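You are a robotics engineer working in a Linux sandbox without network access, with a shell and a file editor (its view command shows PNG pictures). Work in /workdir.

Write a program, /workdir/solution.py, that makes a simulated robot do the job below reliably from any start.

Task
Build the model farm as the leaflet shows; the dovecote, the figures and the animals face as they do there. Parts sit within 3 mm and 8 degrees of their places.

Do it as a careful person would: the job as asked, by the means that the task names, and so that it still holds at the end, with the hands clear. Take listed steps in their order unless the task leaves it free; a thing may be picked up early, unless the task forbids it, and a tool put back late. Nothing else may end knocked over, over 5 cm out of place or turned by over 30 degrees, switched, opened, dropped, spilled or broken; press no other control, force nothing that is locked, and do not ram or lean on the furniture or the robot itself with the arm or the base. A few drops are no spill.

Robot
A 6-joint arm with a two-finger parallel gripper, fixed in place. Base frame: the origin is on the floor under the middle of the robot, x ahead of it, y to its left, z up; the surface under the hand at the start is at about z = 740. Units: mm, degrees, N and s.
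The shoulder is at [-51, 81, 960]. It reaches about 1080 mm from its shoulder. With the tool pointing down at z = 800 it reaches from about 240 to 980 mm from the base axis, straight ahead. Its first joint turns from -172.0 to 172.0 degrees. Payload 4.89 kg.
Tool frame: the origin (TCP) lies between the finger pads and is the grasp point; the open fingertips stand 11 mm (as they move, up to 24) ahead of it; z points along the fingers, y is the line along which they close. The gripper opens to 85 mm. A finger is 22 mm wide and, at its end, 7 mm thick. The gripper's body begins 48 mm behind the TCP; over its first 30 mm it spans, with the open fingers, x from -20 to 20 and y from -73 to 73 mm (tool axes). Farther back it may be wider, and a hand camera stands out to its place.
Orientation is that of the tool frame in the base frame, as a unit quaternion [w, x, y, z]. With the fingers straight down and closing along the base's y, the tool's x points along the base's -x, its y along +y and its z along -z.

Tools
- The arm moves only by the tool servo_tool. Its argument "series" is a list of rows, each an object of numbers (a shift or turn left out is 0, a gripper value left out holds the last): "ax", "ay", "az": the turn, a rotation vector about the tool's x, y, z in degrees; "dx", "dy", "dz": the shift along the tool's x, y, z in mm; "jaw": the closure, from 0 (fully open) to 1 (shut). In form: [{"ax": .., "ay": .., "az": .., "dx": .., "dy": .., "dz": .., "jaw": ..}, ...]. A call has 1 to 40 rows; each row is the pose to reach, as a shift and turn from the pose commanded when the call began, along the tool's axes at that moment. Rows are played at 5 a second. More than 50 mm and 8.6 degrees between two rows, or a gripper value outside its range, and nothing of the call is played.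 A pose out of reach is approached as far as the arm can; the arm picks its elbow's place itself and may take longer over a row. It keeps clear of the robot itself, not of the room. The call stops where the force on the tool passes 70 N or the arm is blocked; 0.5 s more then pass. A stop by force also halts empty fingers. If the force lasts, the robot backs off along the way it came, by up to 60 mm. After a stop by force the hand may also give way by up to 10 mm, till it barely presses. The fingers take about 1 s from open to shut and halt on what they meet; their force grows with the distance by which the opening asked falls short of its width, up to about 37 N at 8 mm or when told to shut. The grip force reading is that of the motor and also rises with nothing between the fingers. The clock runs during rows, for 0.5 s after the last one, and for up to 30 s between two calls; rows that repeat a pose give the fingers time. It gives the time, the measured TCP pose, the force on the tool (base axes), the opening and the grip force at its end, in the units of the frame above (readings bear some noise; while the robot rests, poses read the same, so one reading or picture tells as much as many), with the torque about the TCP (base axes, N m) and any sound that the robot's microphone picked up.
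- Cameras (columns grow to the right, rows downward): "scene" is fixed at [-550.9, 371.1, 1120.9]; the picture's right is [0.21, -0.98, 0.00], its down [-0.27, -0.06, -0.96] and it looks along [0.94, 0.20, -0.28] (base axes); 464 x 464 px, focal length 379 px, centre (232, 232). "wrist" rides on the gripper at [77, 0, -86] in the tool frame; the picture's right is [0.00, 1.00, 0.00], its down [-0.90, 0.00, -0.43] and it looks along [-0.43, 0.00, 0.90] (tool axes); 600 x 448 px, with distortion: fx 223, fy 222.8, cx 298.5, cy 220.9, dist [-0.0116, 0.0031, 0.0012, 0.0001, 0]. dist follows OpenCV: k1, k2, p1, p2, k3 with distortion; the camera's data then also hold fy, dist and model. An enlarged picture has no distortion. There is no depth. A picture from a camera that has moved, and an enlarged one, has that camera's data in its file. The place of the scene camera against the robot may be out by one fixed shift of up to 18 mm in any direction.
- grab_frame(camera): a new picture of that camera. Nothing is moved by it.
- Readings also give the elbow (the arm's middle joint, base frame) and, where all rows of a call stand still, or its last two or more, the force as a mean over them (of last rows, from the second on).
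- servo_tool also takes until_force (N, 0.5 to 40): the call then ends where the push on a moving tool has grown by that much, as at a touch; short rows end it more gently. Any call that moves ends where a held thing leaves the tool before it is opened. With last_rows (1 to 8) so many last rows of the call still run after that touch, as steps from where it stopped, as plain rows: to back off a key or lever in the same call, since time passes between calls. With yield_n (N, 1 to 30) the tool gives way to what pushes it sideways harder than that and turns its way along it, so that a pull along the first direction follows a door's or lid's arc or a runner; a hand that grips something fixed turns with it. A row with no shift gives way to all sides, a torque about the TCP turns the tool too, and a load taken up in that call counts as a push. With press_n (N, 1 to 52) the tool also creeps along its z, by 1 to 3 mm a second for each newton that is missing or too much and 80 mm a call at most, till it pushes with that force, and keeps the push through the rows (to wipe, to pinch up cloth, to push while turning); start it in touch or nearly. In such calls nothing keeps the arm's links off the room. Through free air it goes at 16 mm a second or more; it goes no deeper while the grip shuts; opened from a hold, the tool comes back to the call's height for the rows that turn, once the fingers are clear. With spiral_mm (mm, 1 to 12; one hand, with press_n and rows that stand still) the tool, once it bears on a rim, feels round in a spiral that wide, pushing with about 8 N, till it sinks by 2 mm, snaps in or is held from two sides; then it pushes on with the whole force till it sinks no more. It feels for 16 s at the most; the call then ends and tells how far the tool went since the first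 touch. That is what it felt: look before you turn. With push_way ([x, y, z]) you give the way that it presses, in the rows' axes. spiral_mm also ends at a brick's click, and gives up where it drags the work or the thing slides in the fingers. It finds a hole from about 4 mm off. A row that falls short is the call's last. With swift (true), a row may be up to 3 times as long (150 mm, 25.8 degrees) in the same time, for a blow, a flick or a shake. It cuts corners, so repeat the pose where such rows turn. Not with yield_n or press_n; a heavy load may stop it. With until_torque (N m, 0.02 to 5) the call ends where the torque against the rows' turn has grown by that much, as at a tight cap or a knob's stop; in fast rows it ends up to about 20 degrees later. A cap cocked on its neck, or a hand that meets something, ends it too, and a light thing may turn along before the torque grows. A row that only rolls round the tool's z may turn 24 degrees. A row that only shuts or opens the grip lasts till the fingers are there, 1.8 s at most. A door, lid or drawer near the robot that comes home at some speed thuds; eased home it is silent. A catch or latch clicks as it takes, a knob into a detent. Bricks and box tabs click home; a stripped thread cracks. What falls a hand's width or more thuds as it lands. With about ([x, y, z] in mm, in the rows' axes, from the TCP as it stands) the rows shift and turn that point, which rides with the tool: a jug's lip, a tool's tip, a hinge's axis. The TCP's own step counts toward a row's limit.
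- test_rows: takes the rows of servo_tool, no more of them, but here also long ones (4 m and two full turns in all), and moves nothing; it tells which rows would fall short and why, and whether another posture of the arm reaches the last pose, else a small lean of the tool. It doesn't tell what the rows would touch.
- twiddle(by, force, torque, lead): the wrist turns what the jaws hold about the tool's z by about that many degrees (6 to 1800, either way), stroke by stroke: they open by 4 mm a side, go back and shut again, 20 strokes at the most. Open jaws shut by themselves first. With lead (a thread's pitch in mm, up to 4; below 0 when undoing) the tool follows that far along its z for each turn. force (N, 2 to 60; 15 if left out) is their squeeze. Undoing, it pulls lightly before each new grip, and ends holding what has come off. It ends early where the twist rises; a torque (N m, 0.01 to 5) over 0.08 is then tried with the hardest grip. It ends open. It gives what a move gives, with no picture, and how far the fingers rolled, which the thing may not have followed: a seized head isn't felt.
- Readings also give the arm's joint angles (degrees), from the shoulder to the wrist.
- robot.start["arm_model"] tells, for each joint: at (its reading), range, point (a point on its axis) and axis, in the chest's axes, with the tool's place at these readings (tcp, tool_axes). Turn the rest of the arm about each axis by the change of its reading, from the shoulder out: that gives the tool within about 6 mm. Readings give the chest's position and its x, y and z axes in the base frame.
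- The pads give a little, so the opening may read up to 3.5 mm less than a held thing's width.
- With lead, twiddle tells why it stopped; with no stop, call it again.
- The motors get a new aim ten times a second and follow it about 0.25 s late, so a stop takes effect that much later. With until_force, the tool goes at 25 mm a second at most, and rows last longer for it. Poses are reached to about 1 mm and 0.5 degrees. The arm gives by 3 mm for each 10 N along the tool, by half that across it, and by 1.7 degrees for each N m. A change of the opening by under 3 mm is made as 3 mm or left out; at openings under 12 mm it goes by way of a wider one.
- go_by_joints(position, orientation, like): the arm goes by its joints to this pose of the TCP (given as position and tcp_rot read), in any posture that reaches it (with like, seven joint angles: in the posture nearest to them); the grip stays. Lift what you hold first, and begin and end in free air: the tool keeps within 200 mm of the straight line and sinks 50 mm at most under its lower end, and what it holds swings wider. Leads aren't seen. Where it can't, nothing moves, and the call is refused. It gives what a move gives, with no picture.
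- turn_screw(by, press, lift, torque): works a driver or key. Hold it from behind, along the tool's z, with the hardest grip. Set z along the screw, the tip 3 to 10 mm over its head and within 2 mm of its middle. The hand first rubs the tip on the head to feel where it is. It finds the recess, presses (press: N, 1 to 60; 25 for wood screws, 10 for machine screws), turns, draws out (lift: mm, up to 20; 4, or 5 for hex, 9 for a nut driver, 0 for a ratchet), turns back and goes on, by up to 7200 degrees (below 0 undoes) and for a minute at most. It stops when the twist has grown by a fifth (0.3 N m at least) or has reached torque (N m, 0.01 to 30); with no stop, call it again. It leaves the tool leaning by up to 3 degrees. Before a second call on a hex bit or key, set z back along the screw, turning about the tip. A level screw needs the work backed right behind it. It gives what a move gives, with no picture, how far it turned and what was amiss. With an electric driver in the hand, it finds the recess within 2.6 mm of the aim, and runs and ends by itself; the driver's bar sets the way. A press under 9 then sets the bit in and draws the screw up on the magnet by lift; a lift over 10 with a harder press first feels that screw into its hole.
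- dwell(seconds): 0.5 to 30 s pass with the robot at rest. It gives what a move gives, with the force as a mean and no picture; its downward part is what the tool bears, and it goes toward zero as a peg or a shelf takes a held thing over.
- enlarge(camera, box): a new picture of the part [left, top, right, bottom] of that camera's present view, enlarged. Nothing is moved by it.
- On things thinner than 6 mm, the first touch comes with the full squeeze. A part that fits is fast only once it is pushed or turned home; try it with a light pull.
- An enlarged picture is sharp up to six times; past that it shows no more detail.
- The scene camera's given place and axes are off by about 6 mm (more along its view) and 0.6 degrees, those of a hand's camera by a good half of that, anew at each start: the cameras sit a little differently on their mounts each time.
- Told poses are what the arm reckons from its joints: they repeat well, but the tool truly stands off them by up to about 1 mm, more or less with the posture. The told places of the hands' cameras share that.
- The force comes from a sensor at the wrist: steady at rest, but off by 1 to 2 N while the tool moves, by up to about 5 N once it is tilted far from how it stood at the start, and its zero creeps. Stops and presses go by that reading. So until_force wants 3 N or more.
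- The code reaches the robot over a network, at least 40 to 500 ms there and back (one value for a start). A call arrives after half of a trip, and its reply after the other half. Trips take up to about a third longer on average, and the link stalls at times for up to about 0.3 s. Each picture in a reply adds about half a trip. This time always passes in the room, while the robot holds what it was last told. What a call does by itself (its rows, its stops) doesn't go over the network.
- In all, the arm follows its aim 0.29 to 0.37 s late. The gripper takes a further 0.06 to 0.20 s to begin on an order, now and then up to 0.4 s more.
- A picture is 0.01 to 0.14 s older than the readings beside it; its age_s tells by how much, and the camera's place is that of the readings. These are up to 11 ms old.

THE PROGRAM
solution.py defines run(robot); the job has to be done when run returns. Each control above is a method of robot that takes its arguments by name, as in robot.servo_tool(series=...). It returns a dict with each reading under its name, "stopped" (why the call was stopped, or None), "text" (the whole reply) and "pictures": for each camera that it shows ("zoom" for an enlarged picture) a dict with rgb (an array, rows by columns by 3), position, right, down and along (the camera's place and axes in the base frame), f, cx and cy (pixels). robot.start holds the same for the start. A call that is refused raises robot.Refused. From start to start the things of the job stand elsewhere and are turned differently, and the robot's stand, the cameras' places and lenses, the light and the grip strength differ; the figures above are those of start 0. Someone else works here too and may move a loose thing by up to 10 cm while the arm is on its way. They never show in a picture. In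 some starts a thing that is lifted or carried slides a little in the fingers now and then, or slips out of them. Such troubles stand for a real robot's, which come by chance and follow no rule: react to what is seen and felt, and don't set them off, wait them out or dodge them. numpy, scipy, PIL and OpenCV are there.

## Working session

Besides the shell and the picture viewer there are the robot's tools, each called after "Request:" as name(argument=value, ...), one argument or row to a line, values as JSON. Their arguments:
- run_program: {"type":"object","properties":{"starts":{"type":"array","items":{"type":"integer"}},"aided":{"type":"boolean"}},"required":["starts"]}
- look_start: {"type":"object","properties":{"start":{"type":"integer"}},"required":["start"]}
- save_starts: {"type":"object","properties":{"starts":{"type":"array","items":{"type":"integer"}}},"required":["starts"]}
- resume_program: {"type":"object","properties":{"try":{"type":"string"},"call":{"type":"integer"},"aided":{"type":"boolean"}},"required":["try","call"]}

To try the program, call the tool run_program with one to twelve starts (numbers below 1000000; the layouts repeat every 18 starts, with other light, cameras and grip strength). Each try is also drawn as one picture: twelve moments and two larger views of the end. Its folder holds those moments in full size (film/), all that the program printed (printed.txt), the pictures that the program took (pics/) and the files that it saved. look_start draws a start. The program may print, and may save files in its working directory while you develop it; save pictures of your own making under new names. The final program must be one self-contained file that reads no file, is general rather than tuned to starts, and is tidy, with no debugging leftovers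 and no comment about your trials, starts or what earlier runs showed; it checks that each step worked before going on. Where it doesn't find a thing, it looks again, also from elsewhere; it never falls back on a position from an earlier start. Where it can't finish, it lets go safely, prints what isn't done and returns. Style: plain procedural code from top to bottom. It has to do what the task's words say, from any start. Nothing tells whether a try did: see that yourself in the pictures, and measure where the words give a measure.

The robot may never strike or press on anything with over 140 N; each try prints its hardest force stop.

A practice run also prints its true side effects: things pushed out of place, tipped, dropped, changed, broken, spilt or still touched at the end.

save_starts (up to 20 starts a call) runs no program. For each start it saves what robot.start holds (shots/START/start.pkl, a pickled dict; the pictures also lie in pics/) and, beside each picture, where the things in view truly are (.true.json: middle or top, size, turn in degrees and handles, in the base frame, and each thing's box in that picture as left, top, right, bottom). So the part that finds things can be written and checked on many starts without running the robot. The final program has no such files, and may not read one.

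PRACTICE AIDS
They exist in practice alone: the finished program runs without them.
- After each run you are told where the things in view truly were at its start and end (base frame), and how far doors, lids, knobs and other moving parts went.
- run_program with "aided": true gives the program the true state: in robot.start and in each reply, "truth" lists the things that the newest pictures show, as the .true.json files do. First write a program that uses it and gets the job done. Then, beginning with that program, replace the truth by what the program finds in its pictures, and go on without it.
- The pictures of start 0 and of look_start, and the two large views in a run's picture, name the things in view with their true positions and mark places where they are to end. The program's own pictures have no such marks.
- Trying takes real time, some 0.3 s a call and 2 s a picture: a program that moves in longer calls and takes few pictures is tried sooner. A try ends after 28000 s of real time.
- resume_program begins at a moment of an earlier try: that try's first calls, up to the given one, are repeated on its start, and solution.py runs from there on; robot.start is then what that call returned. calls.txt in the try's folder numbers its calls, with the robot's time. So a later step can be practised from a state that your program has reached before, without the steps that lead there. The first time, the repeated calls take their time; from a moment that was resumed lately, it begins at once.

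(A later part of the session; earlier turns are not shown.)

```bash
cd /workdir/dev; cat src/a_geom.py src/c_kinds.py src/d_see.py
```

```text
"""Builds the model farm of the leaflet.

All parts and the furniture are known as sets of convex pieces. The hand camera is calibrated on the green base plate,
the parts are found by fitting their shapes to pictures, and each is then gripped, stood up if it lies, led into its
socket under the camera's eye and checked there.

Lengths are in mm, angles in degrees, poses are 4 x 4 matrices. Unless told otherwise they are in the farm's frame:
the origin lies on the work board under the middle of the base plate, x runs to the right, y towards the leaflet.
"""
import functools
import itertools
from types import SimpleNamespace

import cv2
import numpy as np
from scipy import ndimage
from scipy.optimize import least_squares
from scipy.spatial import ConvexHull
from scipy.spatial.distance import cdist
from scipy.spatial.transform import Rotation

RANDOM = np.random.default_rng(0)
X, Y, Z = np.eye(3)


# ---------------------------------------------------------------------------------------------------------- geometry

def unit(v):
    v = np.asarray(v, float)
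    return v / np.maximum(np.linalg.norm(v, axis=-1, keepdims=True), 1e-9)


def pose(place=(0, 0, 0), axes=np.eye(3)):
    T = np.eye(4)
    T[:3, :3], T[:3, 3] = axes, place
    return T


def turn(axis, degrees):
    return pose(axes=Rotation.from_rotvec(np.asarray(axis) * degrees, degrees=True).as_matrix())


def inverse(T):
    return pose(-T[:3, :3].T @ T[:3, 3], T[:3, :3].T)


def apply(T, points):
    return np.asarray(points, float) @ T[:3, :3].T + T[:3, 3]


def nudge(step):
    """The pose for a shift (step[:3]) and a rotation vector (step[3:6])."""
    return pose(step[:3], Rotation.from_rotvec(step[3:6], degrees=True).as_matrix())


def turn_vector(T):
    return Rotation.from_matrix(T[:3, :3]).as_rotvec(degrees=True)


def angle(a, b):
    return float(np.degrees(np.arccos(np.clip(unit(a) @ unit(b), -1, 1))))


def turn_onto(a, b):
    """The shortest turn that takes direction a to direction b."""
    axis = np.cross(a, b)
    if np.linalg.norm(axis) < 1e-6:
        axis = np.cross(a, X if abs(a[0]) < 0.9 else Y)
    return turn(unit(axis), angle(a, b))


def hull(material, points):
    return material, np.array(points, float)


def box(material, size, foot=(0, 0, 0)):
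    """A box whose bottom has its middle at foot."""
    return hull(material, np.array(list(itertools.product((-.5, .5), (-.5, .5), (0, 1)))) * size + foot)


def lathe(material, profile, at=(0, 0, 0), sides=16):
    """A round piece about an upright axis; profile lists (radius, height)."""
    around = np.arange(sides) * 2 * np.pi / sides
    return hull(material, np.array([(r * np.cos(a), r * np.sin(a), z) for r, z in profile for a in around]) + at)


def rod(material, a, b, radius):
    way = np.subtract(b, a)
    points = lathe(material, [(radius, 0), (radius, np.linalg.norm(way))], sides=12)[1]
    return hull(material, apply(turn_onto(Z, unit(way)), points) + a)


def egg(material, middle, radii, dip=0):
    """An ellipsoid whose x axis dips by so many degrees."""
    profile = [(np.sin(a), np.cos(a)) for a in np.linspace(0, np.pi, 9)]
    points = lathe(material, profile, sides=12)[1][:, ::-1] * radii
    return hull(material, apply(turn(Y, dip), points) + middle)


def gable(material, length, width, eaves, ridge):
    return prism(material, length / 2, [(-width / 2, eaves), (width / 2, eaves), (0, ridge)])


def arch(material, x, y, width, bottom, top):
    r = width / 2
    outline = [(-r, bottom), (r, bottom)] + [(r * np.cos(a), top - r + r * np.sin(a)) for a in np.linspace(0, np.pi, 7)]
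    return hull(material, [(x + dx, y + dy, z) for dx, z in outline for dy in (-.2, .5)])


def opening(material, size, at):
    """A hole in a level face, drawn as a thin patch. One size makes it round."""
    if np.isscalar(size):
        return lathe(material, [(size / 2, -.08), (size / 2, .08)], at)
    return box(material, (*size, .16), np.subtract(at, (0, 0, .08)))


def prism(material, half_depth, outline):
    """A piece of even depth along x; outline lists (y, z)."""
    return hull(material, [(x, y, z) for x in (-half_depth, half_depth) for y, z in outline])


def solid(pieces):
    """Convex pieces as bounding planes, for tests of rays and points."""
    hulls = [ConvexHull(points) for _, points in pieces]
    planes = [h.equations[np.unique(h.equations.round(4), axis=0, return_index=True)[1]] for h in hulls]
    corners = [h.points[h.vertices] for h in hulls]
    every = np.vstack(corners)
    middle = (every.min(0) + every.max(0)) / 2
    return SimpleNamespace(hulls=hulls, planes=np.vstack(planes), first=np.cumsum([0] + [len(p) for p in planes[:-1]]),
                           corners=corners, every=every, middle=middle,
                           radius=np.linalg.norm(every - middle, axis=1).max())


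def gaps(shape, points):
    """About how far each point lies outside each piece; below zero it is inside."""
    return np.maximum.reduceat(points @ shape.planes[:, :3].T + shape.planes[:, 3], shape.first, axis=1)


def hidden(shape, points, eye, swell=-.15):
    """Which points the shape, grown by swell, hides from the eye. All is in the shape's frame."""
    start = points @ shape.planes[:, :3].T + shape.planes[:, 3] - swell
    rate = (eye - points) @ shape.planes[:, :3].T
    share = -start / np.where(np.abs(rate) < 1e-9, 1e-9, rate)
    enter = np.maximum.reduceat(np.where(rate <= -1e-9, share, 0), shape.first, axis=1)
    leave = np.minimum.reduceat(np.where(rate > -1e-9, share, 1), shape.first, axis=1)
    return (np.maximum(enter, 0) < np.minimum(leave, 1)).any(1)


def edge_samples(h, spacing):
    """Rows of a point, the edge's direction and the normals of its two faces, along the edges of a convex hull."""
    normals, rows = h.equations[:, :3], []
    for face, corner in itertools.product(range(len(h.simplices)), range(3)):
        other = h.neighbors[face, corner]
        a, b = h.points[np.delete(h.simplices[face], corner)]
        length = np.linalg.norm(b - a)
        if other > face and normals[face] @ normals[other] < .9999 and length > .8:
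            count = max(1, int(length / spacing))
            rows += [(*(a + (b - a) * (k + .5) / count), *(b - a) / length, *normals[face], *normals[other])
                     for k in range(count)]
    return np.array(rows)


def face_samples(h, area):
    """Rows of a point and its normal, one for so much area of a convex hull's surface."""
    triangles = h.points[h.simplices]
    areas = np.linalg.norm(np.cross(triangles[:, 1] - triangles[:, 0], triangles[:, 2] - triangles[:, 0]), axis=1)
    count = max(1, round(h.area / area))
    faces = np.searchsorted(np.cumsum(areas) / areas.sum(), (np.arange(count) + .5) / count)
    points = np.einsum("ni,nij->nj", RANDOM.dirichlet((1, 1, 1), count), triangles[faces])
    return np.hstack([points, h.equations[faces, :3]])


def bare_samples(shape, samples):
    """Joins the pieces' samples in random order, leaving out buried ones; the first column numbers the piece."""
    rows = RANDOM.permutation(np.vstack([np.insert(rows, 0, index, axis=1) for index, rows in enumerate(samples)]))
    outside = gaps(shape, rows[:, 1:4])
    outside[np.arange(len(rows)), rows[:, 0].astype(int)] = 1
    return rows[outside.min(1) > .02]


def model(pieces, spacing=1.5, area=2.):
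    """A solid with samples of its edges (rim) and of its surface (skin). Wide roofs, whose edges are ribbed, get few."""
    shape = solid(pieces)
    materials = np.array([material for material, _ in pieces])
    holes = np.array([np.ptp(points[:, 2]) < .2 for _, points in pieces])
    ribbed = (materials != WOOD) & [np.ptp(points[:, 1]) > 100 for _, points in pieces]
    rim = bare_samples(shape, [edge_samples(h, spacing * (4 if few else 1)) for h, few in zip(shape.hulls, ribbed)])
    rim[holes[rim[:, 0].astype(int)]] *= [1] * 7 + [-1, -1, 1] * 2  # the walls of a hole face inwards
    shape.rim = SimpleNamespace(piece=rim[:, 0], at=rim[:, 1:4], way=rim[:, 4:7], left=rim[:, 7:10], right=rim[:, 10:13],
                                sharp=(rim[:, 7:10] * rim[:, 10:13]).sum(1) < .8)
    skin = bare_samples(shape, [face_samples(h, area) for h in shape.hulls])
    shape.skin = SimpleNamespace(piece=skin[:, 0], material=materials[skin[:, 0].astype(int)], at=skin[:, 1:4],
                                 normal=skin[:, 4:7])
    return shape


def trimmed(shape, keep):
    """The shape with only some of its rim samples."""
    rim = SimpleNamespace(**{name: rows[keep] for name, rows in vars(shape.rim).items()})
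    return SimpleNamespace(**{**vars(shape), "rim": rim})


# ------------------------------------------------------------------------------------------------------------- kinds

# For each shape: how many turns about its upright axis look alike, how deep it goes into its place, and the slots
# that the trays have for it.
KINDS = {long_wall: (2, 10, [(-275, 80)]), short_wall: (2, 10, [(-389.5, 80), (-389.5, 5)]),
         post: (4, 10, [(-325, 10), (-275, 10)]), donkey: (1, 10, [(-220, 10)]), beam: (2, 10, []),
         barn_roof: (2, 7, []), well: (2, 10, [(300, 65)]), dovecote_foot: (1, 10, [(220, 65)]), canopy: (2, 14, []),
         dovecote_loft: (1, 8, []), dovecote_roof: (4, 8, []), finial: (8, 12, []),
         cypress: (4, 10, [(375, 80), (375, 10)]), sheep: (1, 10, [(325, -70)]), shepherd: (1, 10, [(210, -20)]),
         flower_seller: (1, 10, [(265, -20)]), hen_keeper: (1, 10, [(320, -10)])}

# The leaflet's steps in their order: the shape, its place and the shapes that it is lined up with, if not the plate.
STEPS = [(short_wall, (-134, 39, 10), []), (short_wall, (-16, 39, 10), []), (long_wall, (-75, 70, 10), []),
         (post, (-134, -3, 10), []), (post, (-16, -3, 10), []), (donkey, (-75, 25, 10), []),
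         (beam, (-75, -3, 73), [post]), (barn_roof, (-75, 35, 78), []),
         (well, (50, -48, 10), []), (dovecote_foot, (80, 45, 10), []),
         (canopy, (50, -48, 28), [well]), (dovecote_loft, (80, 45, 62), [dovecote_foot]),
         (dovecote_roof, (80, 45, 104), [dovecote_loft]), (finial, (80, 45, 139), [dovecote_roof]),
         (cypress, (27, 62, 10), []), (cypress, (132, 55, 10), []), (sheep, (-73, -60, 10), []),
         (shepherd, (-127, -58, 10), []), (flower_seller, (-15, -58, 10), []), (hen_keeper, (115, -52, 10), [])]

SIGHTS = unit([p for p in itertools.product(range(-2, 3), repeat=3) if 2 in np.abs(p)])
SPOTS = 200


def resting_faces(shape, centre, tipping):
    """The directions that can point down with the shape at rest, even if it is tipped by so many degrees."""
    planes = ConvexHull(shape.every - centre).equations
    faces = []
    for normal in planes[np.argsort(-planes[:, 3]), :3]:
        rays = apply(turn_onto(Z, normal), [apply(turn(Z, a) @ turn(X, tipping), Z) for a in range(0, 360, 45)])
        exits = planes[(rays @ planes[:, :3].T / -planes[:, 3]).argmax(1), :3]
        if (exits @ normal > .9995).all() and all(face @ normal < .99 for face in faces):
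            faces.append(normal)
    return faces


def edges_seen(shape, eye):
    chosen = facing_edges(shape, eye)[0][:2 * SPOTS]
    return chosen[~hidden(shape, shape.rim.at[chosen], eye, -.05)]


def make_kind(build):
    folds, depth, slots = KINDS[build]
    shape, body = model(build()), model(bulk(build))
    centre = np.average([(c.min(0) + c.mean(0) * 2 + c.max(0)) / 4 for c in body.corners], 0, [h.area for h in body.hulls])
    spots, normals = shape.skin.at[:SPOTS], shape.skin.normal[:SPOTS]
    showing = np.array([np.maximum(normals @ way, 0) * ~hidden(shape, spots, 500 * way, -.05) for way in SIGHTS])
    lines = np.array([np.resize(edges_seen(shape, 500 * way), SPOTS) for way in SIGHTS])
    alike = [turn(Z, 360 * k / folds) for k in range(folds)]
    if build in (beam, long_wall):
        alike += [T @ pose(2 * shape.middle) @ turn(X, 180) for T in alike]
    corners = body.every[ConvexHull(body.every).vertices]
    carved = build in (donkey, sheep, cypress, *FIGURES)
    true = trimmed(shape, (shape.rim.piece == 0) | (RANDOM.random(len(shape.rim.at)) < (.15 if carved else 1)))
    marks = trimmed(shape, cdist(shape.rim.at * (-1, -1, 1), shape.rim.at).min(1) > 1.2) if folds == 1 else None
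    return SimpleNamespace(build=build, name=build.__name__.replace("_", " "), shape=shape, body=body, true=true,
                           marks=marks, centre=centre, alike=alike, depth=depth, slots=slots, lines=lines,
                           showing=showing.astype(np.float32), corners=corners, grips=None,
                           cloud=np.vstack([corners, body.rim.at[:250], body.skin.at[:150]]),
                           lies=[-Z] + resting_faces(body, centre, 0), rests=resting_faces(body, centre, 4))


def make_parts(lawn):
    """One record for each part and one for each place; places are in the order of the steps."""
    kinds = {build: make_kind(build) for build in KINDS}
    parts = [SimpleNamespace(kind=kinds[build], pose=None, last=None, failed=[]) for build, _, _ in STEPS]
    places = []
    for build, at, bearers in STEPS:
        pieces = [(material, points + spot) for other, spot, _ in STEPS if other in bearers for material, points in other()]
        near = np.linalg.norm((lawn.rim.at - at)[:, :2], axis=1) < 130
        seat = model(pieces, 1., 1e4) if bearers else trimmed(lawn, near)
        places.append(SimpleNamespace(kind=kinds[build], pose=pose(at), bearers=bearers, seat=seat, tries=0))
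    return parts, places


# ---------------------------------------------------------------------------------------------------------- pictures

def make_view(picture):
    """A picture with its camera's pose as told (base frame); place_view() puts it into the farm's frame.

    light holds the picture without its gamma: blur does not shift the edges in that.
    """
    rgb = np.ascontiguousarray(picture["rgb"], np.uint8)
    axes = Rotation.from_matrix(np.array([picture["right"], picture["down"], picture["along"]]).T).as_matrix()
    return SimpleNamespace(told=pose(picture["position"], axes), told_f=picture["f"],
                           centre=np.array([picture["cx"], picture["cy"]]) - .5,
                           rgb=rgb, light=(rgb / np.float32(255)) ** 2.2, edges=None, size=np.array(rgb.shape[1::-1]))


def place_view(view, farm, mount):
    """farm is the farm's pose in the base frame; mount is the camera's error: shift, turn and zoom in percent."""
    view.pose = inverse(farm) @ view.told @ nudge(mount)
    view.eye, view.f = view.pose[:3, 3], view.told_f * (1 + mount[6] / 100)
    return view


def project(view, points):
    local = (points - view.eye) @ view.pose[:3, :3]
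    return view.centre + view.f * local[..., :2] / np.maximum(local[..., 2:], 1)


def in_frame(view, pixels, margin=1):
    return ((pixels >= margin) & (pixels <= view.size - 1 - margin)).all(-1)


def sample(image, pixels):
    """The image's values at an array of pixels, rows by columns by 2."""
    pixels = np.clip(pixels, -9, 9999).astype(np.float32)
    return cv2.remap(image, pixels[..., 0], pixels[..., 1], cv2.INTER_LINEAR, borderMode=cv2.BORDER_REPLICATE)


def in_sight(view, points, others):
    """Which points lie in the picture and behind none of the others, given as (shape, pose, swell)."""
    clear = in_frame(view, project(view, points), 3)
    if not clear.any():
        return clear
    middle = points.mean(0)
    extent = np.linalg.norm(points - middle, axis=1).max()
    way = view.eye - middle
    for shape, T, swell in others:
        offset = apply(T, shape.middle) - middle
        aside = offset - way * np.clip(offset @ way / (way @ way), 0, 1)
        if np.linalg.norm(aside) < shape.radius + extent + 3 and clear.any():
            back = inverse(T)
            clear[clear] = ~hidden(shape, apply(back, points[clear]), apply(back, view.eye), swell)
    return clear


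def facing_edges(shape, eye):
    """The numbers of the rim samples that make an edge for this eye, and which of all samples are contours."""
    rim = shape.rim
    left, right = (rim.left * (eye - rim.at)).sum(1), (rim.right * (eye - rim.at)).sum(1)
    return np.flatnonzero((left * right < 0) | (rim.sharp & (left > 0))), left * right < 0


def outline(shape, T, view, others, most=500):
    """The numbers of the rim samples that should show as edges, and which of these are contours."""
    chosen, contour = facing_edges(shape, apply(inverse(T), view.eye))
    chosen = chosen[:most][in_sight(view, apply(T, shape.rim.at[chosen[:most]]), [(shape, T, -.05)] + others)]
    return chosen, contour[chosen]


def edge_frames(view, points, ways):
    """For points on edges: their pixels, the edges' normals in the picture and the pixels per mm."""
    pixels = project(view, points)
    along = unit(project(view, points + ways * .1) - pixels)
    return pixels, along[:, ::-1] * (1, -1), view.f / ((points - view.eye) @ view.pose[:3, 2])


def find_edges(view, pixels, normals, reach):
    """Looks across each expected edge, up to reach pixels; gives the offset and the contrast of the edge found."""
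    steps = np.arange(-np.ceil(reach) - 3, np.ceil(reach) + 3.1, .5)
    line = pixels[:, None] + normals[:, None] * steps[:, None]
    sideways = normals[:, None, ::-1] * (1.5, -1.5)
    light = np.mean([sample(view.light, line + k * sideways) for k in (-1, 0, 1)], axis=0)
    colours = light ** (1 / 2.2)
    slope, contrast = (np.linalg.norm(ndimage.gaussian_filter1d(profile, 1.6, axis=1, order=1, mode="nearest"), axis=2)
                       for profile in (light, colours))
    contrast = 2 * contrast[:, 1:-1] / (colours.mean((1, 2))[:, None] + .1)
    before, here, after = slope[:, :-2], slope[:, 1:-1], slope[:, 2:]
    peaks = (here >= before) & (here > after) & (np.abs(steps[1:-1]) <= reach + .5)
    merit = peaks * np.sqrt(contrast) * np.exp(-(steps[1:-1] / reach) ** 2)
    best = np.arange(len(pixels)), merit.argmax(1)
    curve = np.minimum(before[best] - 2 * here[best] + after[best], -1e-9)
    offset = steps[1:-1][best[1]] + np.clip(.25 * (before[best] - after[best]) / curve, -.25, .25)
    return offset, contrast[best] * peaks[best]


def fit_pose(shape, T, views, others, reaches=(2, 1.5, 1, .7, .5), slack=None, around=None):
    """Moves a shape till its edges lie on those in the views. Gives its pose and each view's share of matched edges.

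    reaches are the search ranges of the rounds in mm. slack says how far the shape is expected to lie from T, as
    shifts and turns along the axes of the pose around.
    """
    around = pose(apply(T, shape.middle)) if around is None else around
    slack = np.array((10, 10, 10, 20, 20, 20) if slack is None else slack, float)
    start, step, shares = inverse(around) @ T, np.zeros(6), []
    for reach in reaches:
        rates, misses, weights, shares = [], [], [], []
        for view in views:
            chosen, contour = outline(shape, T, view, others + view.hand)
            if len(chosen) < 8:
                shares.append(np.nan)
                continue
            points = apply(T, shape.rim.at[chosen])
            pixels, normals, scale = edge_frames(view, points, shape.rim.way[chosen] @ T[:3, :3].T)
            offset, contrast = find_edges(view, pixels, normals, max(1.5, reach * scale.mean()))
            moved = [around @ nudge(step + .01 * e) @ start for e in np.eye(6)]
            rates.append(np.array([((project(view, apply(M, shape.rim.at[chosen])) - pixels) * normals).sum(1) * 100
                                   for M in moved]).T / scale[:, None])
            misses.append(offset / scale)
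            trust = np.clip(contrast / .06 - .15, 0, 1)
            weight = np.where(contour, 1, .5) * np.minimum(1, scale.mean() / 3)
            weights.append(trust * weight)
            hit = np.abs(offset) < np.maximum(1, .45 * scale)
            shares.append(float(np.average(hit * np.minimum(1, trust * 3), weights=weight)))
        if not rates:
            break
        rates, misses, weights = np.vstack(rates), np.concatenate(misses), np.concatenate(weights)
        change = np.zeros(6)
        for width in (reach, .6 * reach, .4 * reach, .35 * reach):
            w = weights / (1 + ((misses - rates @ change) / width) ** 2) ** 2
            change = np.linalg.solve(rates.T @ (rates * w[:, None]) + np.diag(slack ** -2.),
                                     rates.T @ (w * misses) - step / slack ** 2)
        step = step + change
        T = around @ nudge(step) @ start
    return T, np.array(shares)
```

```bash
cd /workdir/dev; cat src/b_parts.py | cut -c1-170; cat src/f_plate.py; cat dtrace.py; cat lib.py; cat t16.py
```

```text
# ------------------------------------------------------------------------------------------------------------ shapes

(OCHRE, WALNUT, TILE, STONE, RECESS, BRASS, LEAF, MOSS, GREY, WHITE, BLACK, BLUE, RED, CLOAK, STRAW, LILAC,
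 GRASS, WOOD) = range(18)
TABLE, TRAY_TOP, SOCKET_FLOOR, PLATE_TOP = -12, 9, 10, 20
TABLE_HEIGHT = 740  # above the floor


def long_wall():
    return [box(OCHRE, (130, 12, 75))]


def short_wall():
    pieces = [box(OCHRE, (12, 38, 75))]
    for side in (-1, 1):
        pieces += [box(BLACK, (.8, 12, 18.4), (side * 6.1, 0, 36.9))]
        pieces += [box(BLUE, (1.0, 7.2, 20.2), (side * 5.8, y, 36.3)) for y in (-9.5, 9.5)]
    return pieces


def post():
    return [box(WALNUT, (14, 14, 63)), lathe(STRAW, [(3.1, 62), (3.0, 70.6), (1.9, 73)])]


def beam():
    return [box(WALNUT, (140, 18, 12))] + [opening(BLACK, 7, (x, 0, z)) for x in (-59, 59) for z in (0, 12)]


def barn_roof():
    return [box(WALNUT, (104, 56, 7)), box(WALNUT, (150, 106, 3.9), (0, 0, 7.4)), gable(TILE, 150, 106, 10.5, 33.4),
            box(OCHRE, (18, 18, 30), (0, 0, 24)), opening(BLACK, (12.0, 12.0), (0, 0, 54))]


def dovecote_foot():
    return [box(STONE, (48, 48, 60)), opening(RECESS, (32.9, 33.1), (0, 0, 60)), arch(BLUE, 0, -24, 18.2, 10.4, 43.9)]


def dovecote_loft():
    return ([box(STONE, (32, 32, 9)), box(STONE, (48, 48, 42), (0, 0, 8)), opening(RECESS, (33, 33), (0, 0, 50)),
             box(LEAF, (42, 1, 5.3), (0, -23.9, 16.6))] + [arch(BLACK, x, -24, 8, 23.5, 36) for x in (-13, 0, 13)])


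def dovecote_roof():
    slopes = np.vstack([box(TILE, (56, 56, 10.5), (0, 0, 8.5))[1], box(TILE, (16, 16, 1), (0, 0, 34.1))[1]])
    return [box(TILE, (32, 32, 9)), hull(TILE, slopes), box(TILE, (16, 16, 13), (0, 0, 34)),
            opening(BLACK, 7.2, (0, 0, 47))]


def finial():
    return [lathe(BRASS, [(2.1, 0), (2.7, 1), (3.0, 13)]), lathe(BRASS, [(7, 12.0), (7, 22.1), (2.5, 25.5)]),
            egg(BRASS, (0, 0, 29.0), (4.4, 4.5, 4.4)), lathe(BRASS, [(1.7, 31), (.5, 42)], sides=12)]


def well():
    return [box(STONE, (38, 38, 32)), opening(BLACK, 16.1, (0, 0, 32))] + [opening(BLACK, 5.8, (x, 0, 32)) for x in (-13.9, 14.0)]


def canopy():
    return ([lathe(BLACK, [(1.5, 0), (2.2, 1.5), (2.2, 42)], (x, 0, 0), 12) for x in (-14.0, 14.0)]
            + [rod(WALNUT, (-13, 0, 31.3), (13, 0, 31.2), 2.7), box(WALNUT, (37.1, 16.8, 9), (0, 0, 40.6)),
               gable(TILE, 40, 22, 49.4, 57)])


def cypress():
    return [box(WALNUT, (16, 16, 12.3)),
            lathe(LEAF, [(7.4, 11.3), (11.0, 20), (12.6, 32), (12.4, 50), (10.1, 70), (6.8, 90), (.8, 110)], sides=12)]


def donkey():
    pieces = [box(MOSS, (48, 18, 11.7)), egg(GREY, (-1.8, 0, 36.8), (19.4, 8.6, 8.5)),
              rod(GREY, (11.8, 0, 39.9), (18.3, 0, 50.2), 4.2), egg(BLACK, (22.8, 0, 49.9), (7.1, 4.2, 4.3), 20)]
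    for side in (-1, 1):
        pieces += [rod(GREY, (x, side * 4.2, 9), (x, side * 3.9, 32), 2.0) for x in (-14.1, 9.7)]
        pieces += [rod(BLACK, (18.3, side * 2, 52), (17.3, side * 3.5, 60.1), 1.3)]
    return pieces


def sheep():
    pieces = [box(MOSS, (32, 18, 12.2)), egg(WHITE, (-2.1, 0, 29.0), (12.9, 8.6, 8.5)),
              rod(WHITE, (7.0, 0, 31), (11.8, 0, 37.8), 4.1), egg(BLACK, (15.0, 0, 37.7), (7.2, 4.3, 4.3), 20)]
    for side in (-1, 1):
        pieces += [rod(BLACK, (x, side * 4.0, 11), (x, side * 4.1, 25), 2.1) for x in (-9.8, 6.5)]
        pieces += [rod(BLACK, (12.0, side * 2, 40.3), (11, side * 6.7, 41), 1.3)]
    return pieces


def figure(dress, hat, extras):
    pieces = [box(MOSS, (22, 22, 12.0)), lathe(dress, [(10.5, 11), (8.5, 46.0), (4.0, 52.0)]),
              egg(STRAW, (0, 0, 56.5), (5.5, 5.5, 5.5)), lathe(hat, [(9.5, 61.0), (9.5, 62.5)]),
              lathe(hat, [(5.0, 62), (4.6, 68.0)])]
    for side in (-1, 1):
        pieces += [rod(dress, (side * 8.0, 0, 47.5), (side * 10.6, -2.0, 37.5), 2.5),
                   rod(dress, (side * 10.6, -2.0, 37.5), (side * 4.5, -8.5, 34.0), 2.3)]
    return pieces + extras


def shepherd():
    return figure(CLOAK, BLACK, [rod(STRAW, (7.1, -10.8, 11), (6.9, -10.6, 64), 1)])


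def flower_seller():
    apron = [(x, y + dy, z) for x in (-5.6, 5.5) for y, z in ((-10.7, 13.4), (-10.9, 33)) for dy in (0, 2)]
    lavender = [(x, y, z) for w, z in ((0.9, 30), (6.4, 47)) for x in (-w, w) for y in (-12.0, -10)]
    return figure(RED, STRAW, [hull(OCHRE, apron), hull(LILAC, lavender)])


def hen_keeper():
    return figure(WHITE, BLUE, [egg(STRAW, (0, -8.8, 39.8), (5.1, 4.0, 6.3)), box(RED, (8.0, 1.8, 4.0), (0, -9.1, 47.1))])


def bulk(build):
    """What the fingers feel of a part; for the finely shaped ones it is plainer than their looks."""
    pieces = build()
    if build in (donkey, sheep):
        half, top = (24, 56) if build is donkey else (16, 42)
        profile = [(-.8 * half, 12), (-.8 * half, top * .84), (half - 7, top), (half, top), (half + 5, top * .89),
                   (half + 5, top * .79), (.7 * half, 12)]
        return [pieces[0], hull(GREY, [(x, y, z) for x, z in profile for y in (-8.5, 8.5)])]
    if build is canopy:
        return pieces[:2] + [prism(TILE, 20, [(-11, 42), (11, 42), (-11, 49), (11, 49), (0, 57)])]
    if build in FIGURES:
        return [pieces[0], lathe(WHITE, [(10.4, 12), (9.6, 46)], sides=10), lathe(WHITE, [(7, 45), (7, 67)])]
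    if build is cypress:
        return [pieces[0], lathe(LEAF, [(8, 12), (12.4, 30), (12.4, 48.5), (8.1, 82), (.4, 110)], sides=12)]
    if build is finial:
        return [pieces[0], lathe(BRASS, [(7, 12), (7, 22)]), lathe(BRASS, [(1.9, 21), (1.7, 42)])]
    return pieces[:1] if build is short_wall else pieces


FIGURES = (shepherd, flower_seller, hen_keeper)

# The plate's sockets: x, y and their size.
SOCKETS = [(-75, 70, 131, 13), (-134, 39, 13, 39), (-16, 39, 13, 39), (-134, -3, 15, 15), (-16, -3, 15, 15),
           (-75, 25, 49, 19), (50, -48, 39, 39), (80, 45, 49, 49), (27, 62, 17, 17), (132, 55, 17, 17),
           (-73, -60, 33, 19), (-127, -58, 23, 23), (-15, -58, 23, 23), (115, -52, 23, 23)]


def slab(material, *spans):
    return hull(material, list(itertools.product(*spans)))


def plate():
    return ([slab(GRASS, (-160, 150), (-88, 88), (SOCKET_FLOOR, PLATE_TOP))]
            + [opening(BLACK, size, (x, y, PLATE_TOP)) for x, y, *size in SOCKETS])


def furniture():
    """The table, the work board, the plate, the two trays and the two holders."""
    return [slab(WOOD, (-570, 560), (-254, 550), (-40, TABLE)), slab(WOOD, (-425, 415), (-209, 119), (TABLE, 0)),
            slab(WOOD, (-160, 150), (-88, 88), (0, PLATE_TOP)), slab(WOOD, (-410, -185), (-25, 112), (0, TRAY_TOP)),
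            slab(WOOD, (185, 403), (-90, 112), (0, TRAY_TOP)), slab(WOOD, (350, 410), (-155, -125), (0, 24)),
            slab(WOOD, (80, 110), (-180, -150), (0, 12))]


def leaflet():
    """The room that the leaflet on its stand may take."""
    return [hull(WHITE, [(x, y, z) for x in (-135, 440) for y, z in ((135, TABLE), (275, 280), (520, TABLE))])]


def finger_tip(gap):
    """How far the fingertips stand ahead of the TCP."""
    return np.sqrt(57.5 ** 2 - (gap / 2 - 5.7) ** 2) - 33.2


@functools.cache
def hand(gap):
    """The hand in the tool's frame, opened by gap. cloud samples all of it; front is what its camera can see of it."""
    h, t = gap / 2, finger_tip(gap)
    elbow = 62 + gap * .14
    sides = [(11, [(h, t), (h + 7.3, t), (h, t - 38), (h + 7.3, t - 38)]),
             (12, [(h + 7, t - 7), (h + 13, t - 7), (h + 32, t - 46), (h + 32, t - 56), (h + 1, t - 50), (h + 1, t - 38)]),
             (19.5, [(h + 1, t - 39), (h + 14, t - 39), (h + 14, t - 48), (h + 1, t - 50), (7, -75), (20, -80)]),
             (14, [(h + 20, t - 46), (h + 32, t - 46), (elbow, -62), (elbow, -100), (20, -100)])]
    pieces = [prism(BLACK, depth, np.multiply(outline, (side, 1))) for depth, outline in sides for side in (-1, 1)]
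    pieces += [prism(BLACK, 20, [(-16, -48), (16, -48), (42, -78), (-42, -78)]), lathe(BLACK, [(38, -78), (40, -190)]),
               box(BLACK, (35, 28, 52), (-37.5, 0, -112)), box(BLACK, (42, 14, 33), (55, 0, -125)),
               hull(BLACK, [(x, y, z) for y in (-14, 14) for x, z in ((64, -76), (87, -62), (98, -88), (73, -106))])]
    shape = solid(pieces)
    shape.front = solid(pieces[:10])
    edges = bare_samples(shape, [edge_samples(h, 4) for h in shape.hulls])
    faces = bare_samples(shape, [face_samples(h, 30) for h in shape.hulls])
    points = np.vstack([edges[:, 1:4], faces[faces[:, 6] > -.7, 1:4]])
    coarse = np.where(points[:, 2:] > t - 25, points // 4, points // 9 + 100)
    points = np.vstack([shape.every, points[np.unique(coarse, axis=0, return_index=True)[1]]])
    shape.cloud = np.vstack([points[points[:, 2] > -130], lathe(BLACK, [(45, z) for z in (-145, -165, -190)])[1],
                             lathe(BLACK, [(r, z) for r in (70, 110, 150) for z in (-195, -290)], sides=12)[1]])
    return shape


# ------------------------------------------------------------------------------------------------------------- plate

def match_plate(view, level):
    """Looks for the plate in a view whose frame has the board at this level. Gives a merit and the plate's pose."""
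    cell, count = 3, 400
    ray = apply(view.pose, (*(view.size / 2 - view.centre) / view.f, 1)) - view.eye
    middle = view.eye + ray * np.clip((level + PLATE_TOP - view.eye[2]) / min(ray[2], -1e-3), 0, 1200)
    x, y = np.meshgrid(*[(np.arange(count) - count / 2) * cell + m for m in middle[:2]])
    pixels = project(view, np.dstack([x, y, 0 * x + level + PLATE_TOP]))
    red, green, blue = np.log(sample(view.rgb, pixels).astype(np.float32) + 8).transpose(2, 0, 1)
    seen = in_frame(view, pixels).astype(np.float32)
    olive = green - red + .3 * np.clip(green - blue, 0, .5) - .3 * np.clip(4.2 - green, 0, 1)
    usual = cv2.blur(olive * seen, (151, 151)) / (cv2.blur(seen, (151, 151)) + 1e-3)
    olive = np.clip((olive - usual - .07) / .06, -1, 1) * seen
    u, v = np.meshgrid(*[(np.arange(141) - 70) * cell] * 2)
    pattern = np.where((abs(u) < 155) & (abs(v) < 90), 1, -.5 * ((abs(u) < 175) & (abs(v) < 110)))
    for sx, sy, length, width in SOCKETS:
        pattern[(abs(u - sx) < length / 2) & (abs(v - sy) < width / 2)] = -2
    best = -1, None
    for yaw in range(0, 360, 3):
        turned = cv2.warpAffine(pattern.astype(np.float32), cv2.getRotationMatrix2D((70, 70), -yaw, 1), (141, 141))
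        _, merit, _, (i, j) = cv2.minMaxLoc(cv2.filter2D(olive, -1, turned / np.abs(pattern).sum().item()))
        if merit > best[0]:
            best = merit, pose((x[j, i], y[j, i], level)) @ turn(Z, yaw)
    return best


def set_farm(job, farm):
    job.farm = farm
    job.aim = job.tool = inverse(farm) @ job.told


def find_plate(job):
    """Finds the plate roughly: by the start's pictures first, then by searching round the robot from high up."""
    level = TABLE_HEIGHT - TABLE
    guesses = [match_plate(place_view(make_view(picture), job.farm, job.mount), level)
               for picture in job.robot.start["pictures"].values()]
    spots = [T[:3, 3] for _, T in sorted(guesses, key=lambda guess: -guess[0])] + [job.tool[:3, 3]]
    spots += [apply(turn(Z, a), 620 * X) for a in (0, 35, 70, -35, -70)]
    for spot in spots[:1] + spots:
        over = pose((*spot[:2], level + 350), job.tool[:3, :3])
        if not reachable(job, over) or not go(job, raised(job.tool, over[2, 3] - job.tool[2, 3])) or not go(job, over):
            continue
        view = snap(job, cube((*spot[:2], level), (230, 230, 0)))
        merit, T = match_plate(view, level)
        trace(job, "plate", merit, [g[0] for g in guesses])  # DEV
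        if merit > .45:
            set_farm(job, T)
            return place_view(view, job.farm, job.mount)
    return None


def socket_rims(view):
    """Points on the near rims of the sockets that the view shows, and the ways from them into the green."""
    points, normals = [], []
    for x, y, *size in SOCKETS:
        for normal, share in itertools.product((X, -X, Y, -Y), np.linspace(-.33, .33, 5)):
            points.append((x, y, PLATE_TOP) + (normal / 2 + np.cross(Z, normal) * share) * (*size, 0))
            normals.append(normal)
    points, normals = np.array(points), np.array(normals)
    keep = (((view.eye - points) * normals).sum(1) > 0) & in_sight(view, points, view.hand)
    return points[keep], normals[keep]


def stripe_borders():
    """Points round the light stripes on the open fingers, in the tool's frame, and the ways from them into these."""
    top, rows = finger_tip(85) - 37.1, []
    for side in (-1, 1):
        rows += [(11, side * 44.17, z, 0, side, 0) for z in np.linspace(top + 2, top + 29, 60)]
        rows += [(11, side * 49.23, z, 0, -side, 0) for z in np.linspace(top + 2, top + 15, 40)]
        rows += [(11, side * y, top, 0, 0, 1) for y in np.linspace(45.2, 48.2, 50)]
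    return np.hsplit(np.array(rows), 2)


def bright_edges(view, points, normals, reach):
    """Looks near the points for where it gets brighter along the normals. Gives the points and normals for which it
    does, and the pixels."""
    if not len(points):
        return points, normals, points[:, :2]
    steps = np.arange(-reach - 1.5, reach + 1.5, .04)
    pixels = project(view, points[:, None] + normals[:, None] * steps[:, None])
    slope = ndimage.gaussian_filter1d(sample(view.light, pixels)[..., 1], 10, order=1, mode="nearest")
    best = np.arange(len(points)), (slope * (np.abs(steps) < reach)).argmax(1)
    keep = (slope[best] > .0006) & (np.abs(steps[best[1]]) < reach - .05)
    return points[keep], normals[keep], pixels[best][keep]


def edge_misses(view, points, normals, pixels, facing):
    """How far the edges seen lie from the points, measured in the faces that bear them."""
    rays = np.c_[(pixels - view.centre) / view.f, np.ones(len(pixels))] @ view.pose[:3, :3].T
    lengths = (points - view.eye) @ facing / (rays @ facing)
    return ((view.eye + rays * lengths[:, None] - points) * normals).sum(1)


def solve_mount(job, views, fingers):
    """Solves for the plate's pose and the hand camera's true place. Tells whether all the edges agree."""
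    rough, guess = job.farm, np.zeros(13)

    def misses(x):
        rows = [edge_misses(place_view(view, rough @ nudge(x), x[6:]), *edges, Z) for view, edges in zip(views, rims)]
        return np.concatenate(rows + [edge_misses(place_view(fingers, fingers.tool, x[6:]), *stripes, X),
                                      x[6:] / (40, 40, 60, 4, 4, 4, 3)])

    for reach, close in ((9, 0), (8, 0), (5, 0), (3, 0), (1.5, 2.5), (1.2, 1.5), (1, 1)):
        rims = [bright_edges(place_view(view, rough @ nudge(guess), guess[6:]), *socket_rims(view), reach) for view in views]
        stripes = bright_edges(place_view(fingers, fingers.tool, guess[6:]), *stripe_borders(), close)
        fit = least_squares(misses, guess, loss="cauchy", f_scale=max(reach, close) / 4)
        guess = fit.x
    set_farm(job, rough @ nudge(guess[:6] * (1, 1, 1, 0, 0, 1)))
    job.mount = guess[6:]
    for view in views:
        place_view(view, job.farm, job.mount)
    trace(job, "calibrated", guess, len(fit.fun), len(stripes[0]), np.median(np.abs(fit.fun)))  # DEV
    return sum(len(edges[0]) for edges in rims) > 250 and np.median(np.abs(fit.fun)) < .3


def calibrate(job):
    """Pictures the plate from several sides, and the fingers; from that, sets up the farm's frame, the camera and
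    the colours. Tells whether it worked."""
    views = [find_plate(job)]
    if views[0] is None:
        return False
    fingers = snap(job, apply(job.tool, cube((0, 0, finger_tip(85) - 19), (13, 54, 23))))
    map_heights(job)
    for azimuth, slant, side in ((-135, 35, 180), (-90, 40, -90), (-45, 35, 0), (45, 25, 60), (0, 0, -60)):
        views += look(job, PLATE_TOP * Z, (150, 85, 0), azimuth, slant, 290, side)
    if not solve_mount(job, views, fingers):
        return False
    job.colours = colour_table(views)
    return True
import pickle, time, os
cv2.setNumThreads(1)
_T0 = time.time()
_N = [0]
np.set_printoptions(suppress=True, linewidth=220, precision=2)
def trace(job, what, *a):
    f = open("trace.txt", "a")
    if what == "move":
        r, T, o = a
        job.t = r["t"]; _N[0] += 1
        D = inverse(T) @ job.tool
        extra = [l for l in r["text"].split("\n") if l.split(":")[0] not in ("t", "position", "mean force", "tcp_rot", "contact_force", "ft_torque", "grip_width", "finger_force", "elbow", "chest position", "chest axes", "joint angles", "joints allow a turn about the tool's z of")]
        print(f"  mv t={r['t']:.1f} at", job.tool[:3, 3], "err", job.tool[:3, 3] - T[:3, 3], turn_vector(D), "F", job.force, "gap", r["grip_width"], r["finger_force"], o or "", r["stopped"] or "", extra or "", file=f)
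    elif what == "snap":
        v = a[0]; v.n = _N[0] = _N[0] + 1
        os.makedirs("v", exist_ok=True)
        pickle.dump(dict(told=v.told, told_f=v.told_f, centre=v.centre, size=v.size, tool=v.tool, gap=job.gap, farm=job.farm, mount=job.mount, truth=a[1].get("truth"),
                         png=cv2.imencode(".png", v.rgb)[1]), open(f"v/{v.n:04d}.pkl", "wb"))
        print(f"  snap {v.n}", file=f)
    else:
        print(f"[{getattr(job, 't', 0):.0f}s real {time.time() - _T0:.0f} cpu {time.process_time():.0f}]", what, *[np.round(x, 2) if isinstance(x, (float, np.ndarray)) else x for x in a], file=f)
import glob, pickle, time, sys
for _f in sorted(glob.glob('/workdir/dev/src/[a-z]_*.py')):
    exec(compile(open(_f).read(),_f,'exec'))
from mont import mont
np.set_printoptions(suppress=True,linewidth=200,precision=2)
def trace(*a): pass
def draw(view,items,k=1,col=(0,255,0),crop=True,others=[]):
    im=cv2.resize(view.rgb.astype(np.uint8)[...,::-1],None,fx=k,fy=k,interpolation=cv2.INTER_CUBIC).copy(); allp=[]
    for shape,T in items:
        ch,c=outline(shape,T,view,others+view.hand,3000); p=(project(view,apply(T,shape.rim.at[ch]))+.5)*k-.5; allp.append(p)
        for q in p: cv2.circle(im,(int(q[0]*16),int(q[1]*16)),10,col,-1,cv2.LINE_AA,4)
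    if crop and len(np.vstack(allp)):
        p=np.vstack(allp); a=np.maximum(p.min(0)-15,0).astype(int); b=(p.max(0)+15).astype(int); im=im[a[1]:b[1],a[0]:b[0]]
    return im[::-1,::-1].copy()
def fitbox(im,w,h):
    s=min(w/im.shape[1],h/im.shape[0]); return cv2.resize(im,None,fx=s,fy=s,interpolation=cv2.INTER_AREA if s<1 else cv2.INTER_CUBIC)
def loadv(run,n,farm=None,mount=None):
    d=pickle.load(open(f'/workdir/runs/{run}/v/{n:04d}.pkl','rb')) if isinstance(n,int) else pickle.load(open(n,'rb'))
    v=SimpleNamespace(**d); v.rgb=cv2.imdecode(v.png,1); del v.png; v.edges=None; v.light=(v.rgb/np.float32(255))**2.2
    farm=v.farm if farm is None else farm; place_view(v,farm,v.mount if mount is None else mount)
    v.hand=[(hand(round(v.gap)).front,inverse(farm)@v.tool,1)]; return v
def allv(run,**k): return [loadv(run,f,**k) for f in sorted(glob.glob(f'/workdir/runs/{run}/v/*.pkl'))]
def survey(s):
    f,m=pickle.load(open('/workdir/dev/recal.pkl','rb'))[s]; vs=allv(f'013_start{s}' if s<9 else f'014_start{s}',farm=f,mount=m)
    for v in vs: v.farm,v.mount=f,m
    return vs
def ortho(vs,z,x0=-650,x1=650,y0=-300,y1=350,k=1.2):
    x,y=np.meshgrid(np.arange(x0,x1,1/k),np.arange(y1,y0,-1/k)); P=np.dstack([x,y,0*x+z]); st=[]
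    for v in vs:
        p=project(v,P); c=sample(v.rgb,p).astype(np.float16); c[~in_frame(v,p)|((P-v.eye)@v.pose[:3,2]<10)]=np.nan; st.append(c)
    import warnings; warnings.simplefilter('ignore')
    im=np.nan_to_num(np.nanmean(np.array(st),0,dtype=np.float32)).astype(np.uint8)[...,::-1].copy()
    return im,lambda x,y:(int((x-x0)*k),int((y1-y)*k))
def fakejob(s,vs=None):
    vs=vs or survey(s); job=SimpleNamespace(farm=vs[6].farm,mount=vs[6].mount,ground=np.full(MAP_SIZE,TABLE,np.float32),furniture=solid(furniture()),shoulder=np.array([60,0,960.]))
    raise_heights(job.ground,solid(furniture()+leaflet()),np.eye(4)); job.lawn=model(plate(),area=1e4); job.lawn=trimmed(job.lawn,job.lawn.rim.at[:,2]>19); job.plate=np.eye(4); job.parts,job.places=make_parts(job.lawn)
    for v in vs[:6]: place_view(v,job.farm,job.mount); v.hand=[(hand(round(v.gap)).front,inverse(job.farm)@v.tool,1)]
    rim=model(furniture()+plate()[1:],1.5,1e5).rim.at; job.leaflet=solid(leaflet()); job.seams=rim[(rim[:,2]>-13)&(rim[:,1]<200)]; job.colours=colour_table(vs[:6]); job.camera=inverse(vs[6].tool)@vs[6].told; job.tool=inverse(job.farm)@vs[6].tool; map_heights(job); return job
def against_truth(job,s):
    import tr; o=tr.origin(s); out=[]
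    N={'long barn wall':long_wall,'short barn wall':short_wall,'barn post':post,'barn beam':beam,'barn roof':barn_roof,'dovecote foot':dovecote_foot,'dovecote loft':dovecote_loft,'dovecote roof':dovecote_roof,'brass finial':finial,'model well':well,'model cypress':cypress,'clay donkey':donkey}
    for t in tr.truth(s):
        b=canopy if 'canopy' in t['name'] else N.get(t['name'])
        if b is None: continue
        p=tr.W(t['centre'])-o; c=[(np.linalg.norm(apply(q.pose,q.kind.shape.middle)-p),q) for q in job.parts if q.kind.build is b and q.pose is not None]
        if not c: out.append(b.__name__+' MISSING'); continue
        d,q=min(c,key=lambda c:c[0]); dt=min(abs(angle((q.pose@A)[:3,2],Z)-t['tilt']) for A in q.kind.alike)
        dy=min(abs((np.degrees(np.arctan2((q.pose@A)[1,0],(q.pose@A)[0,0]))-t['yaw']-45+180)%360-180) for A in q.kind.alike) if t['tilt']<30 and b is not finial else 0
        if d>(4.5 if b is donkey else 2.2) or dt>3 or dy>3: out.append(f'{b.__name__} d{d:.1f} dt{dt:.0f} dy{dy:.0f}')
    out+=[q.kind.name+' None' for q in job.parts if q.pose is None]
    return out
from t15 import *
import json
def info(T):
    sp,rad,roll,el,sh,dist=arm(T); w=T[:3,3]-242*T[:3,2]-(60,0,960); sw=np.degrees(np.arctan2(w[1],w[0])-np.arcsin(133.9/rad)); return sw,sh
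G=[];B=[]
for run in sys.argv[1:]:
    L=open(f'/workdir/runs/{run}/trace.txt').read().split('\n'); bad=set(int(L[i+1].split()[1]) for i,l in enumerate(L) if "robot's body" in l and L[i+1].startswith('  snap'))
    for f in glob.glob(f'/workdir/runs/{run}/v/*.pkl'):
        (B if int(f[-8:-4]) in bad else G).append(info(pickle.load(open(f,'rb'))['tool']))
im=np.full((500,900,3),255,np.uint8); P=lambda a:(int(a[0]*4+350),int(250-a[1]*4))
for x in range(-80,140,20): cv2.line(im,P((x,-60)),P((x,60)),(220,220,220)); cv2.putText(im,str(x),P((x,-58)),0,.4,0)
for y in range(-60,61,10): cv2.line(im,P((-90,y)),P((140,y)),(220,220,220)); cv2.putText(im,str(y),P((-86,y)),0,.4,0)
for a in G: cv2.circle(im,P(a),2,(0,150,0),-1)
for a in B: cv2.circle(im,P(a),3,(0,0,255),-1)
cv2.imwrite('m1.png',im)
```

```bash
cd /workdir/dev; cat t15.py; cat t5.py; cat t4.py; python - <<'E'
import pickle
d=pickle.load(open('/workdir/shots/0/start.pkl','rb'))
print(d['arm_model'])
E
grep -n "robot's body\|reach" /workdir/runs/021_start9/trace.txt | head -5 | cut -c1-400; ls /workdir/runs | tail -30
```

```text
from lib import *
import re
def arm(T):
    job=SimpleNamespace(farm=np.eye(4),shoulder=np.array([60,0,960.])); S=job.shoulder
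    sp,rad,ax,roll=posture(job,T); w=T[:3,3]-242*T[:3,2]-S
    sw=np.arctan2(w[1],w[0])-np.arcsin(133.9/rad); out=np.array([np.cos(sw),np.sin(sw),0]); ac=np.array([-np.sin(sw),np.cos(sw),0])
    p=w+100*ax; a=np.array([p@out,p[2]]); d=np.linalg.norm(a); al=np.arctan2(a[1],a[0])+np.arccos(np.clip((425**2+d*d-392**2)/(2*425*d),-1,1))
    F=np.c_[out,ac,Z]; el=np.degrees(np.arccos(np.clip((d*d-425**2-392**2)/(2*425*392),-1,1)))
    def dist(P):
        q=(P-S)@F; u=np.array([np.cos(al),0,np.sin(al)]); r=q-(0,138,0); t=np.clip(r@u,0,425); return np.linalg.norm(r-t*u),q
    return sp,rad,roll,el,90-np.degrees(al),dist
if __name__=='__main__':
  seen=set(); good=[]
  for run in sys.argv[1:]:
    L=open(f'/workdir/runs/{run}/trace.txt').read().split('\n'); bad=set()
    for i,l in enumerate(L):
        if 'out of reach' in l and L[i+1].startswith('  snap'):
            v=loadv(run,int(L[i+1].split()[1])); bad.add(int(L[i+1].split()[1])); key=tuple((v.tool[:3,3]/15).round())
            if key in seen: continue
            seen.add(key); sp,rad,roll,el,sh,dist=arm(v.tool)
            print(run,l.split('(row')[1][4:20],'span %.0f rad %.0f roll %.0f el %.0f sh %.0f'%(sp,rad,roll,el,sh),*['%s %.0f %s'%(n,dist(apply(v.tool,p))[0],dist(apply(v.tool,p))[1].round()) for n,p in (('tcp',(0,0,0)),('cam',(85,0,-86)),('palm',(0,0,-130)))])
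    for f in glob.glob(f'/workdir/runs/{run}/v/*.pkl'):
        if int(f[-8:-4]) in bad: continue
        T=pickle.load(open(f,'rb'))['tool']; sp,rad,roll,el,sh,dist=arm(T); good.append((sp,rad,el,sh,*[dist(apply(T,p))[0] for p in ((0,0,0),(85,0,-86),(0,0,-130))]))
  good=np.array(good); print(np.percentile(good,[0,.5,2,98,100],axis=0))
import os; os.environ['OMP_NUM_THREADS']=os.environ['OPENBLAS_NUM_THREADS']='1'
from lib import *
cv2.setNumThreads(1)
cal=pickle.load(open('recal.pkl','rb'))
job=SimpleNamespace(ground=np.full(MAP_SIZE,TABLE,np.float32),shoulder=np.array([60,0,960.]))
raise_heights(job.ground,solid(furniture()+leaflet()),np.eye(4)); job.lawn=model(plate(),area=1e4); job.lawn=trimmed(job.lawn,job.lawn.rim.at[:,2]>19); job.plate=np.eye(4); job.parts,job.places=make_parts(job.lawn)
_v=loadv('019_start0',sorted(glob.glob('../runs/019_start0/v/*.pkl'))[0]); job.camera=inverse(_v.tool)@_v.told
def desc(T):
    z=T[:3,2]; return f"lean{angle(z,-Z):.0f}@{np.degrees(np.arctan2(-z[1],-z[0])) if z[2]>-.999 else 0:.0f} cam{np.degrees(np.arctan2(T[1,0],T[0,0])):.0f}"
verbose='v' in sys.argv
for s in map(int,[a for a in sys.argv[1:] if a!='v']):
    job.farm=cal[s][0]; t0=time.time(); out=[]
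    for p,T in zip(job.parts,pickle.load(open(f'ref/poses{s}.pkl','rb'))): p.pose=T; p.place=None
    for place in job.places:
        part=[p for p in job.parts if p.kind is place.kind and p.place is None][0]
        for hop in range(5):
            t=time.time(); pl=find_plan(job,part,place)
            if pl is None: out.append(f'{part.kind.name} NONE'); break
            line=f"{part.kind.name} c{pl.cost:.1f} w{pl.width}+{pl.spare} at{pl.grip[:3,3].round()} pick {desc(part.pose@pl.grip)} put {desc(pl.goal@pl.grip)}"+('' if pl.final else f' REST{pl.goal[:2,3].round()} t{angle(pl.goal[:3,2],Z):.0f}')
            if verbose or pl.cost>9: out.append(line+(f' {time.time()-t:.1f}s' if verbose else ''))
            part.pose=pl.goal
            if pl.final: break
        part.pose=place.pose; part.place=place
    print(s,f'{time.time()-t0:.0f}s'); print('   '+'\n   '.join(out),flush=True)
import os; os.environ['OMP_NUM_THREADS']=os.environ['OPENBLAS_NUM_THREADS']='1'
from lib import *
import lib
cv2.setNumThreads(1)
for s in map(int,sys.argv[1:]):
    log=open(f'/tmp/s{s}.log','w'); lib.trace=lambda job,*a: print(*a,file=log,flush=True)
    vs=survey(s); job=fakejob(s,vs); t=time.time()
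    find_parts(job,vs[6:30],((-550,550),(-250,135)))
    print(s,f'{time.time()-t:.0f}s',against_truth(job,s),flush=True)
    pickle.dump([p.pose for p in job.parts],open(f'ref/poses{s}.pkl','wb'))
{'at': [53.78, 6.11, 0.0, 104.4, 110.53, 90.06, 53.76], 'range': [[-170.0, 170.0], [-95.0, 112.0], [0.0, 0.0], [2.0, 164.0], [-66.0, 273.0], [-170.0, 170.0], [-175.0, 175.0]], 'point': [[60.0, 0.0, 0.0], [-51.3, 81.5, 0.0], [-51.3, 81.5, 0.0], [81.1, 40.6, 422.6], [298.1, 336.8, 285.2], [195.6, 411.9, 285.2], [254.8, 492.5, 185.3]], 'axis': [[0.0, 0.0, 1.0], [-0.8067, 0.5909, 0.0], [0.0, 0.0, 0.0], [-0.8067, 0.5909, 0.0], [0.8067, -0.5909, 0.0], [-0.5909, -0.8067, -0.0003], [0.0009, -0.0003, -1.0]], 'slides': [False, False, False, False, False, False, False], 'tcp': [254.9, 492.5, 43.2], 'tool_axes': [[-1.0, -0.0004, -0.0009], [-0.0004, 1.0, -0.0003], [0.0009, -0.0003, -1.0]]}
127:  mv t=167.8 at [-500.05   37.69  128.04] err [13.53 -0.41 79.1 ] [ 1.4  -1.03  3.59] F [-0.57  0.57  0.5 ] gap 53.7 0.1   ['out of reach, approached as far as the arm can: row 21 (row 21: joint 3 at its end (1 is at the shoulder); short by 14.0 mm and 4.0 degrees)']
129:  mv t=169.3 at [-504.01   36.27   88.54] err [ 9.57 -1.83 39.6 ] [ 0.98 -0.43  1.92] F [-0.57  0.14  0.7 ] gap 53.7 0.2   ['out of reach, approached as far as the arm can: row 2 (row 2: joint 3 at its end (1 is at the shoulder); short by 40.0 mm and 2.0 degrees)']
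131:  mv t=170.7 at [-506.27   35.99   77.34] err [ 7.3  -2.11 28.4 ] [ 0.74 -0.97  1.47] F [-0.78  0.49  0.4 ] gap 53.7 0.1   ['out of reach, approached as far as the arm can: row 1 (row 1: joint 3 at its end (1 is at the shoulder); short by 30.0 mm and 2.0 degrees)']
133:  mv t=172.2 at [-506.98   35.28   68.24] err [ 6.6  -2.82 19.3 ] [ 0.84 -0.25  0.84] F [-0.71  0.42  0.8 ] gap 53.7 0.0   ['out of reach, approached as far as the arm can: row 1 (row 1: joint 3 at its end (1 is at the shoulder); short by 20.0 mm and 1.0 degrees)']
135:  mv t=173.6 at [-507.9    34.78   62.94] err [ 5.68 -3.32 14.  ] [ 0.84 -0.25  0.84] F [-0.99  0.57  1.  ] gap 53.7 0.1   ['out of reach, approached as far as the arm can: row 1 (row 1: joint 3 at its end (1 is at the shoulder); short by 16.0 mm and 1.0 degrees)']
014_start14
014_start15
014_start16
014_start17
014_start9
015_start17
015_start5
016_start2
017_start17
017_start7
018_start1
018_start17
018_start5
019_start0
019_start1
019_start2
019_start3
019_start4
019_start5
019_start6
019_start7
019_start8
019_start9
020_start17
021_start0
021_start14
021_start16
021_start2
021_start3
021_start9
```

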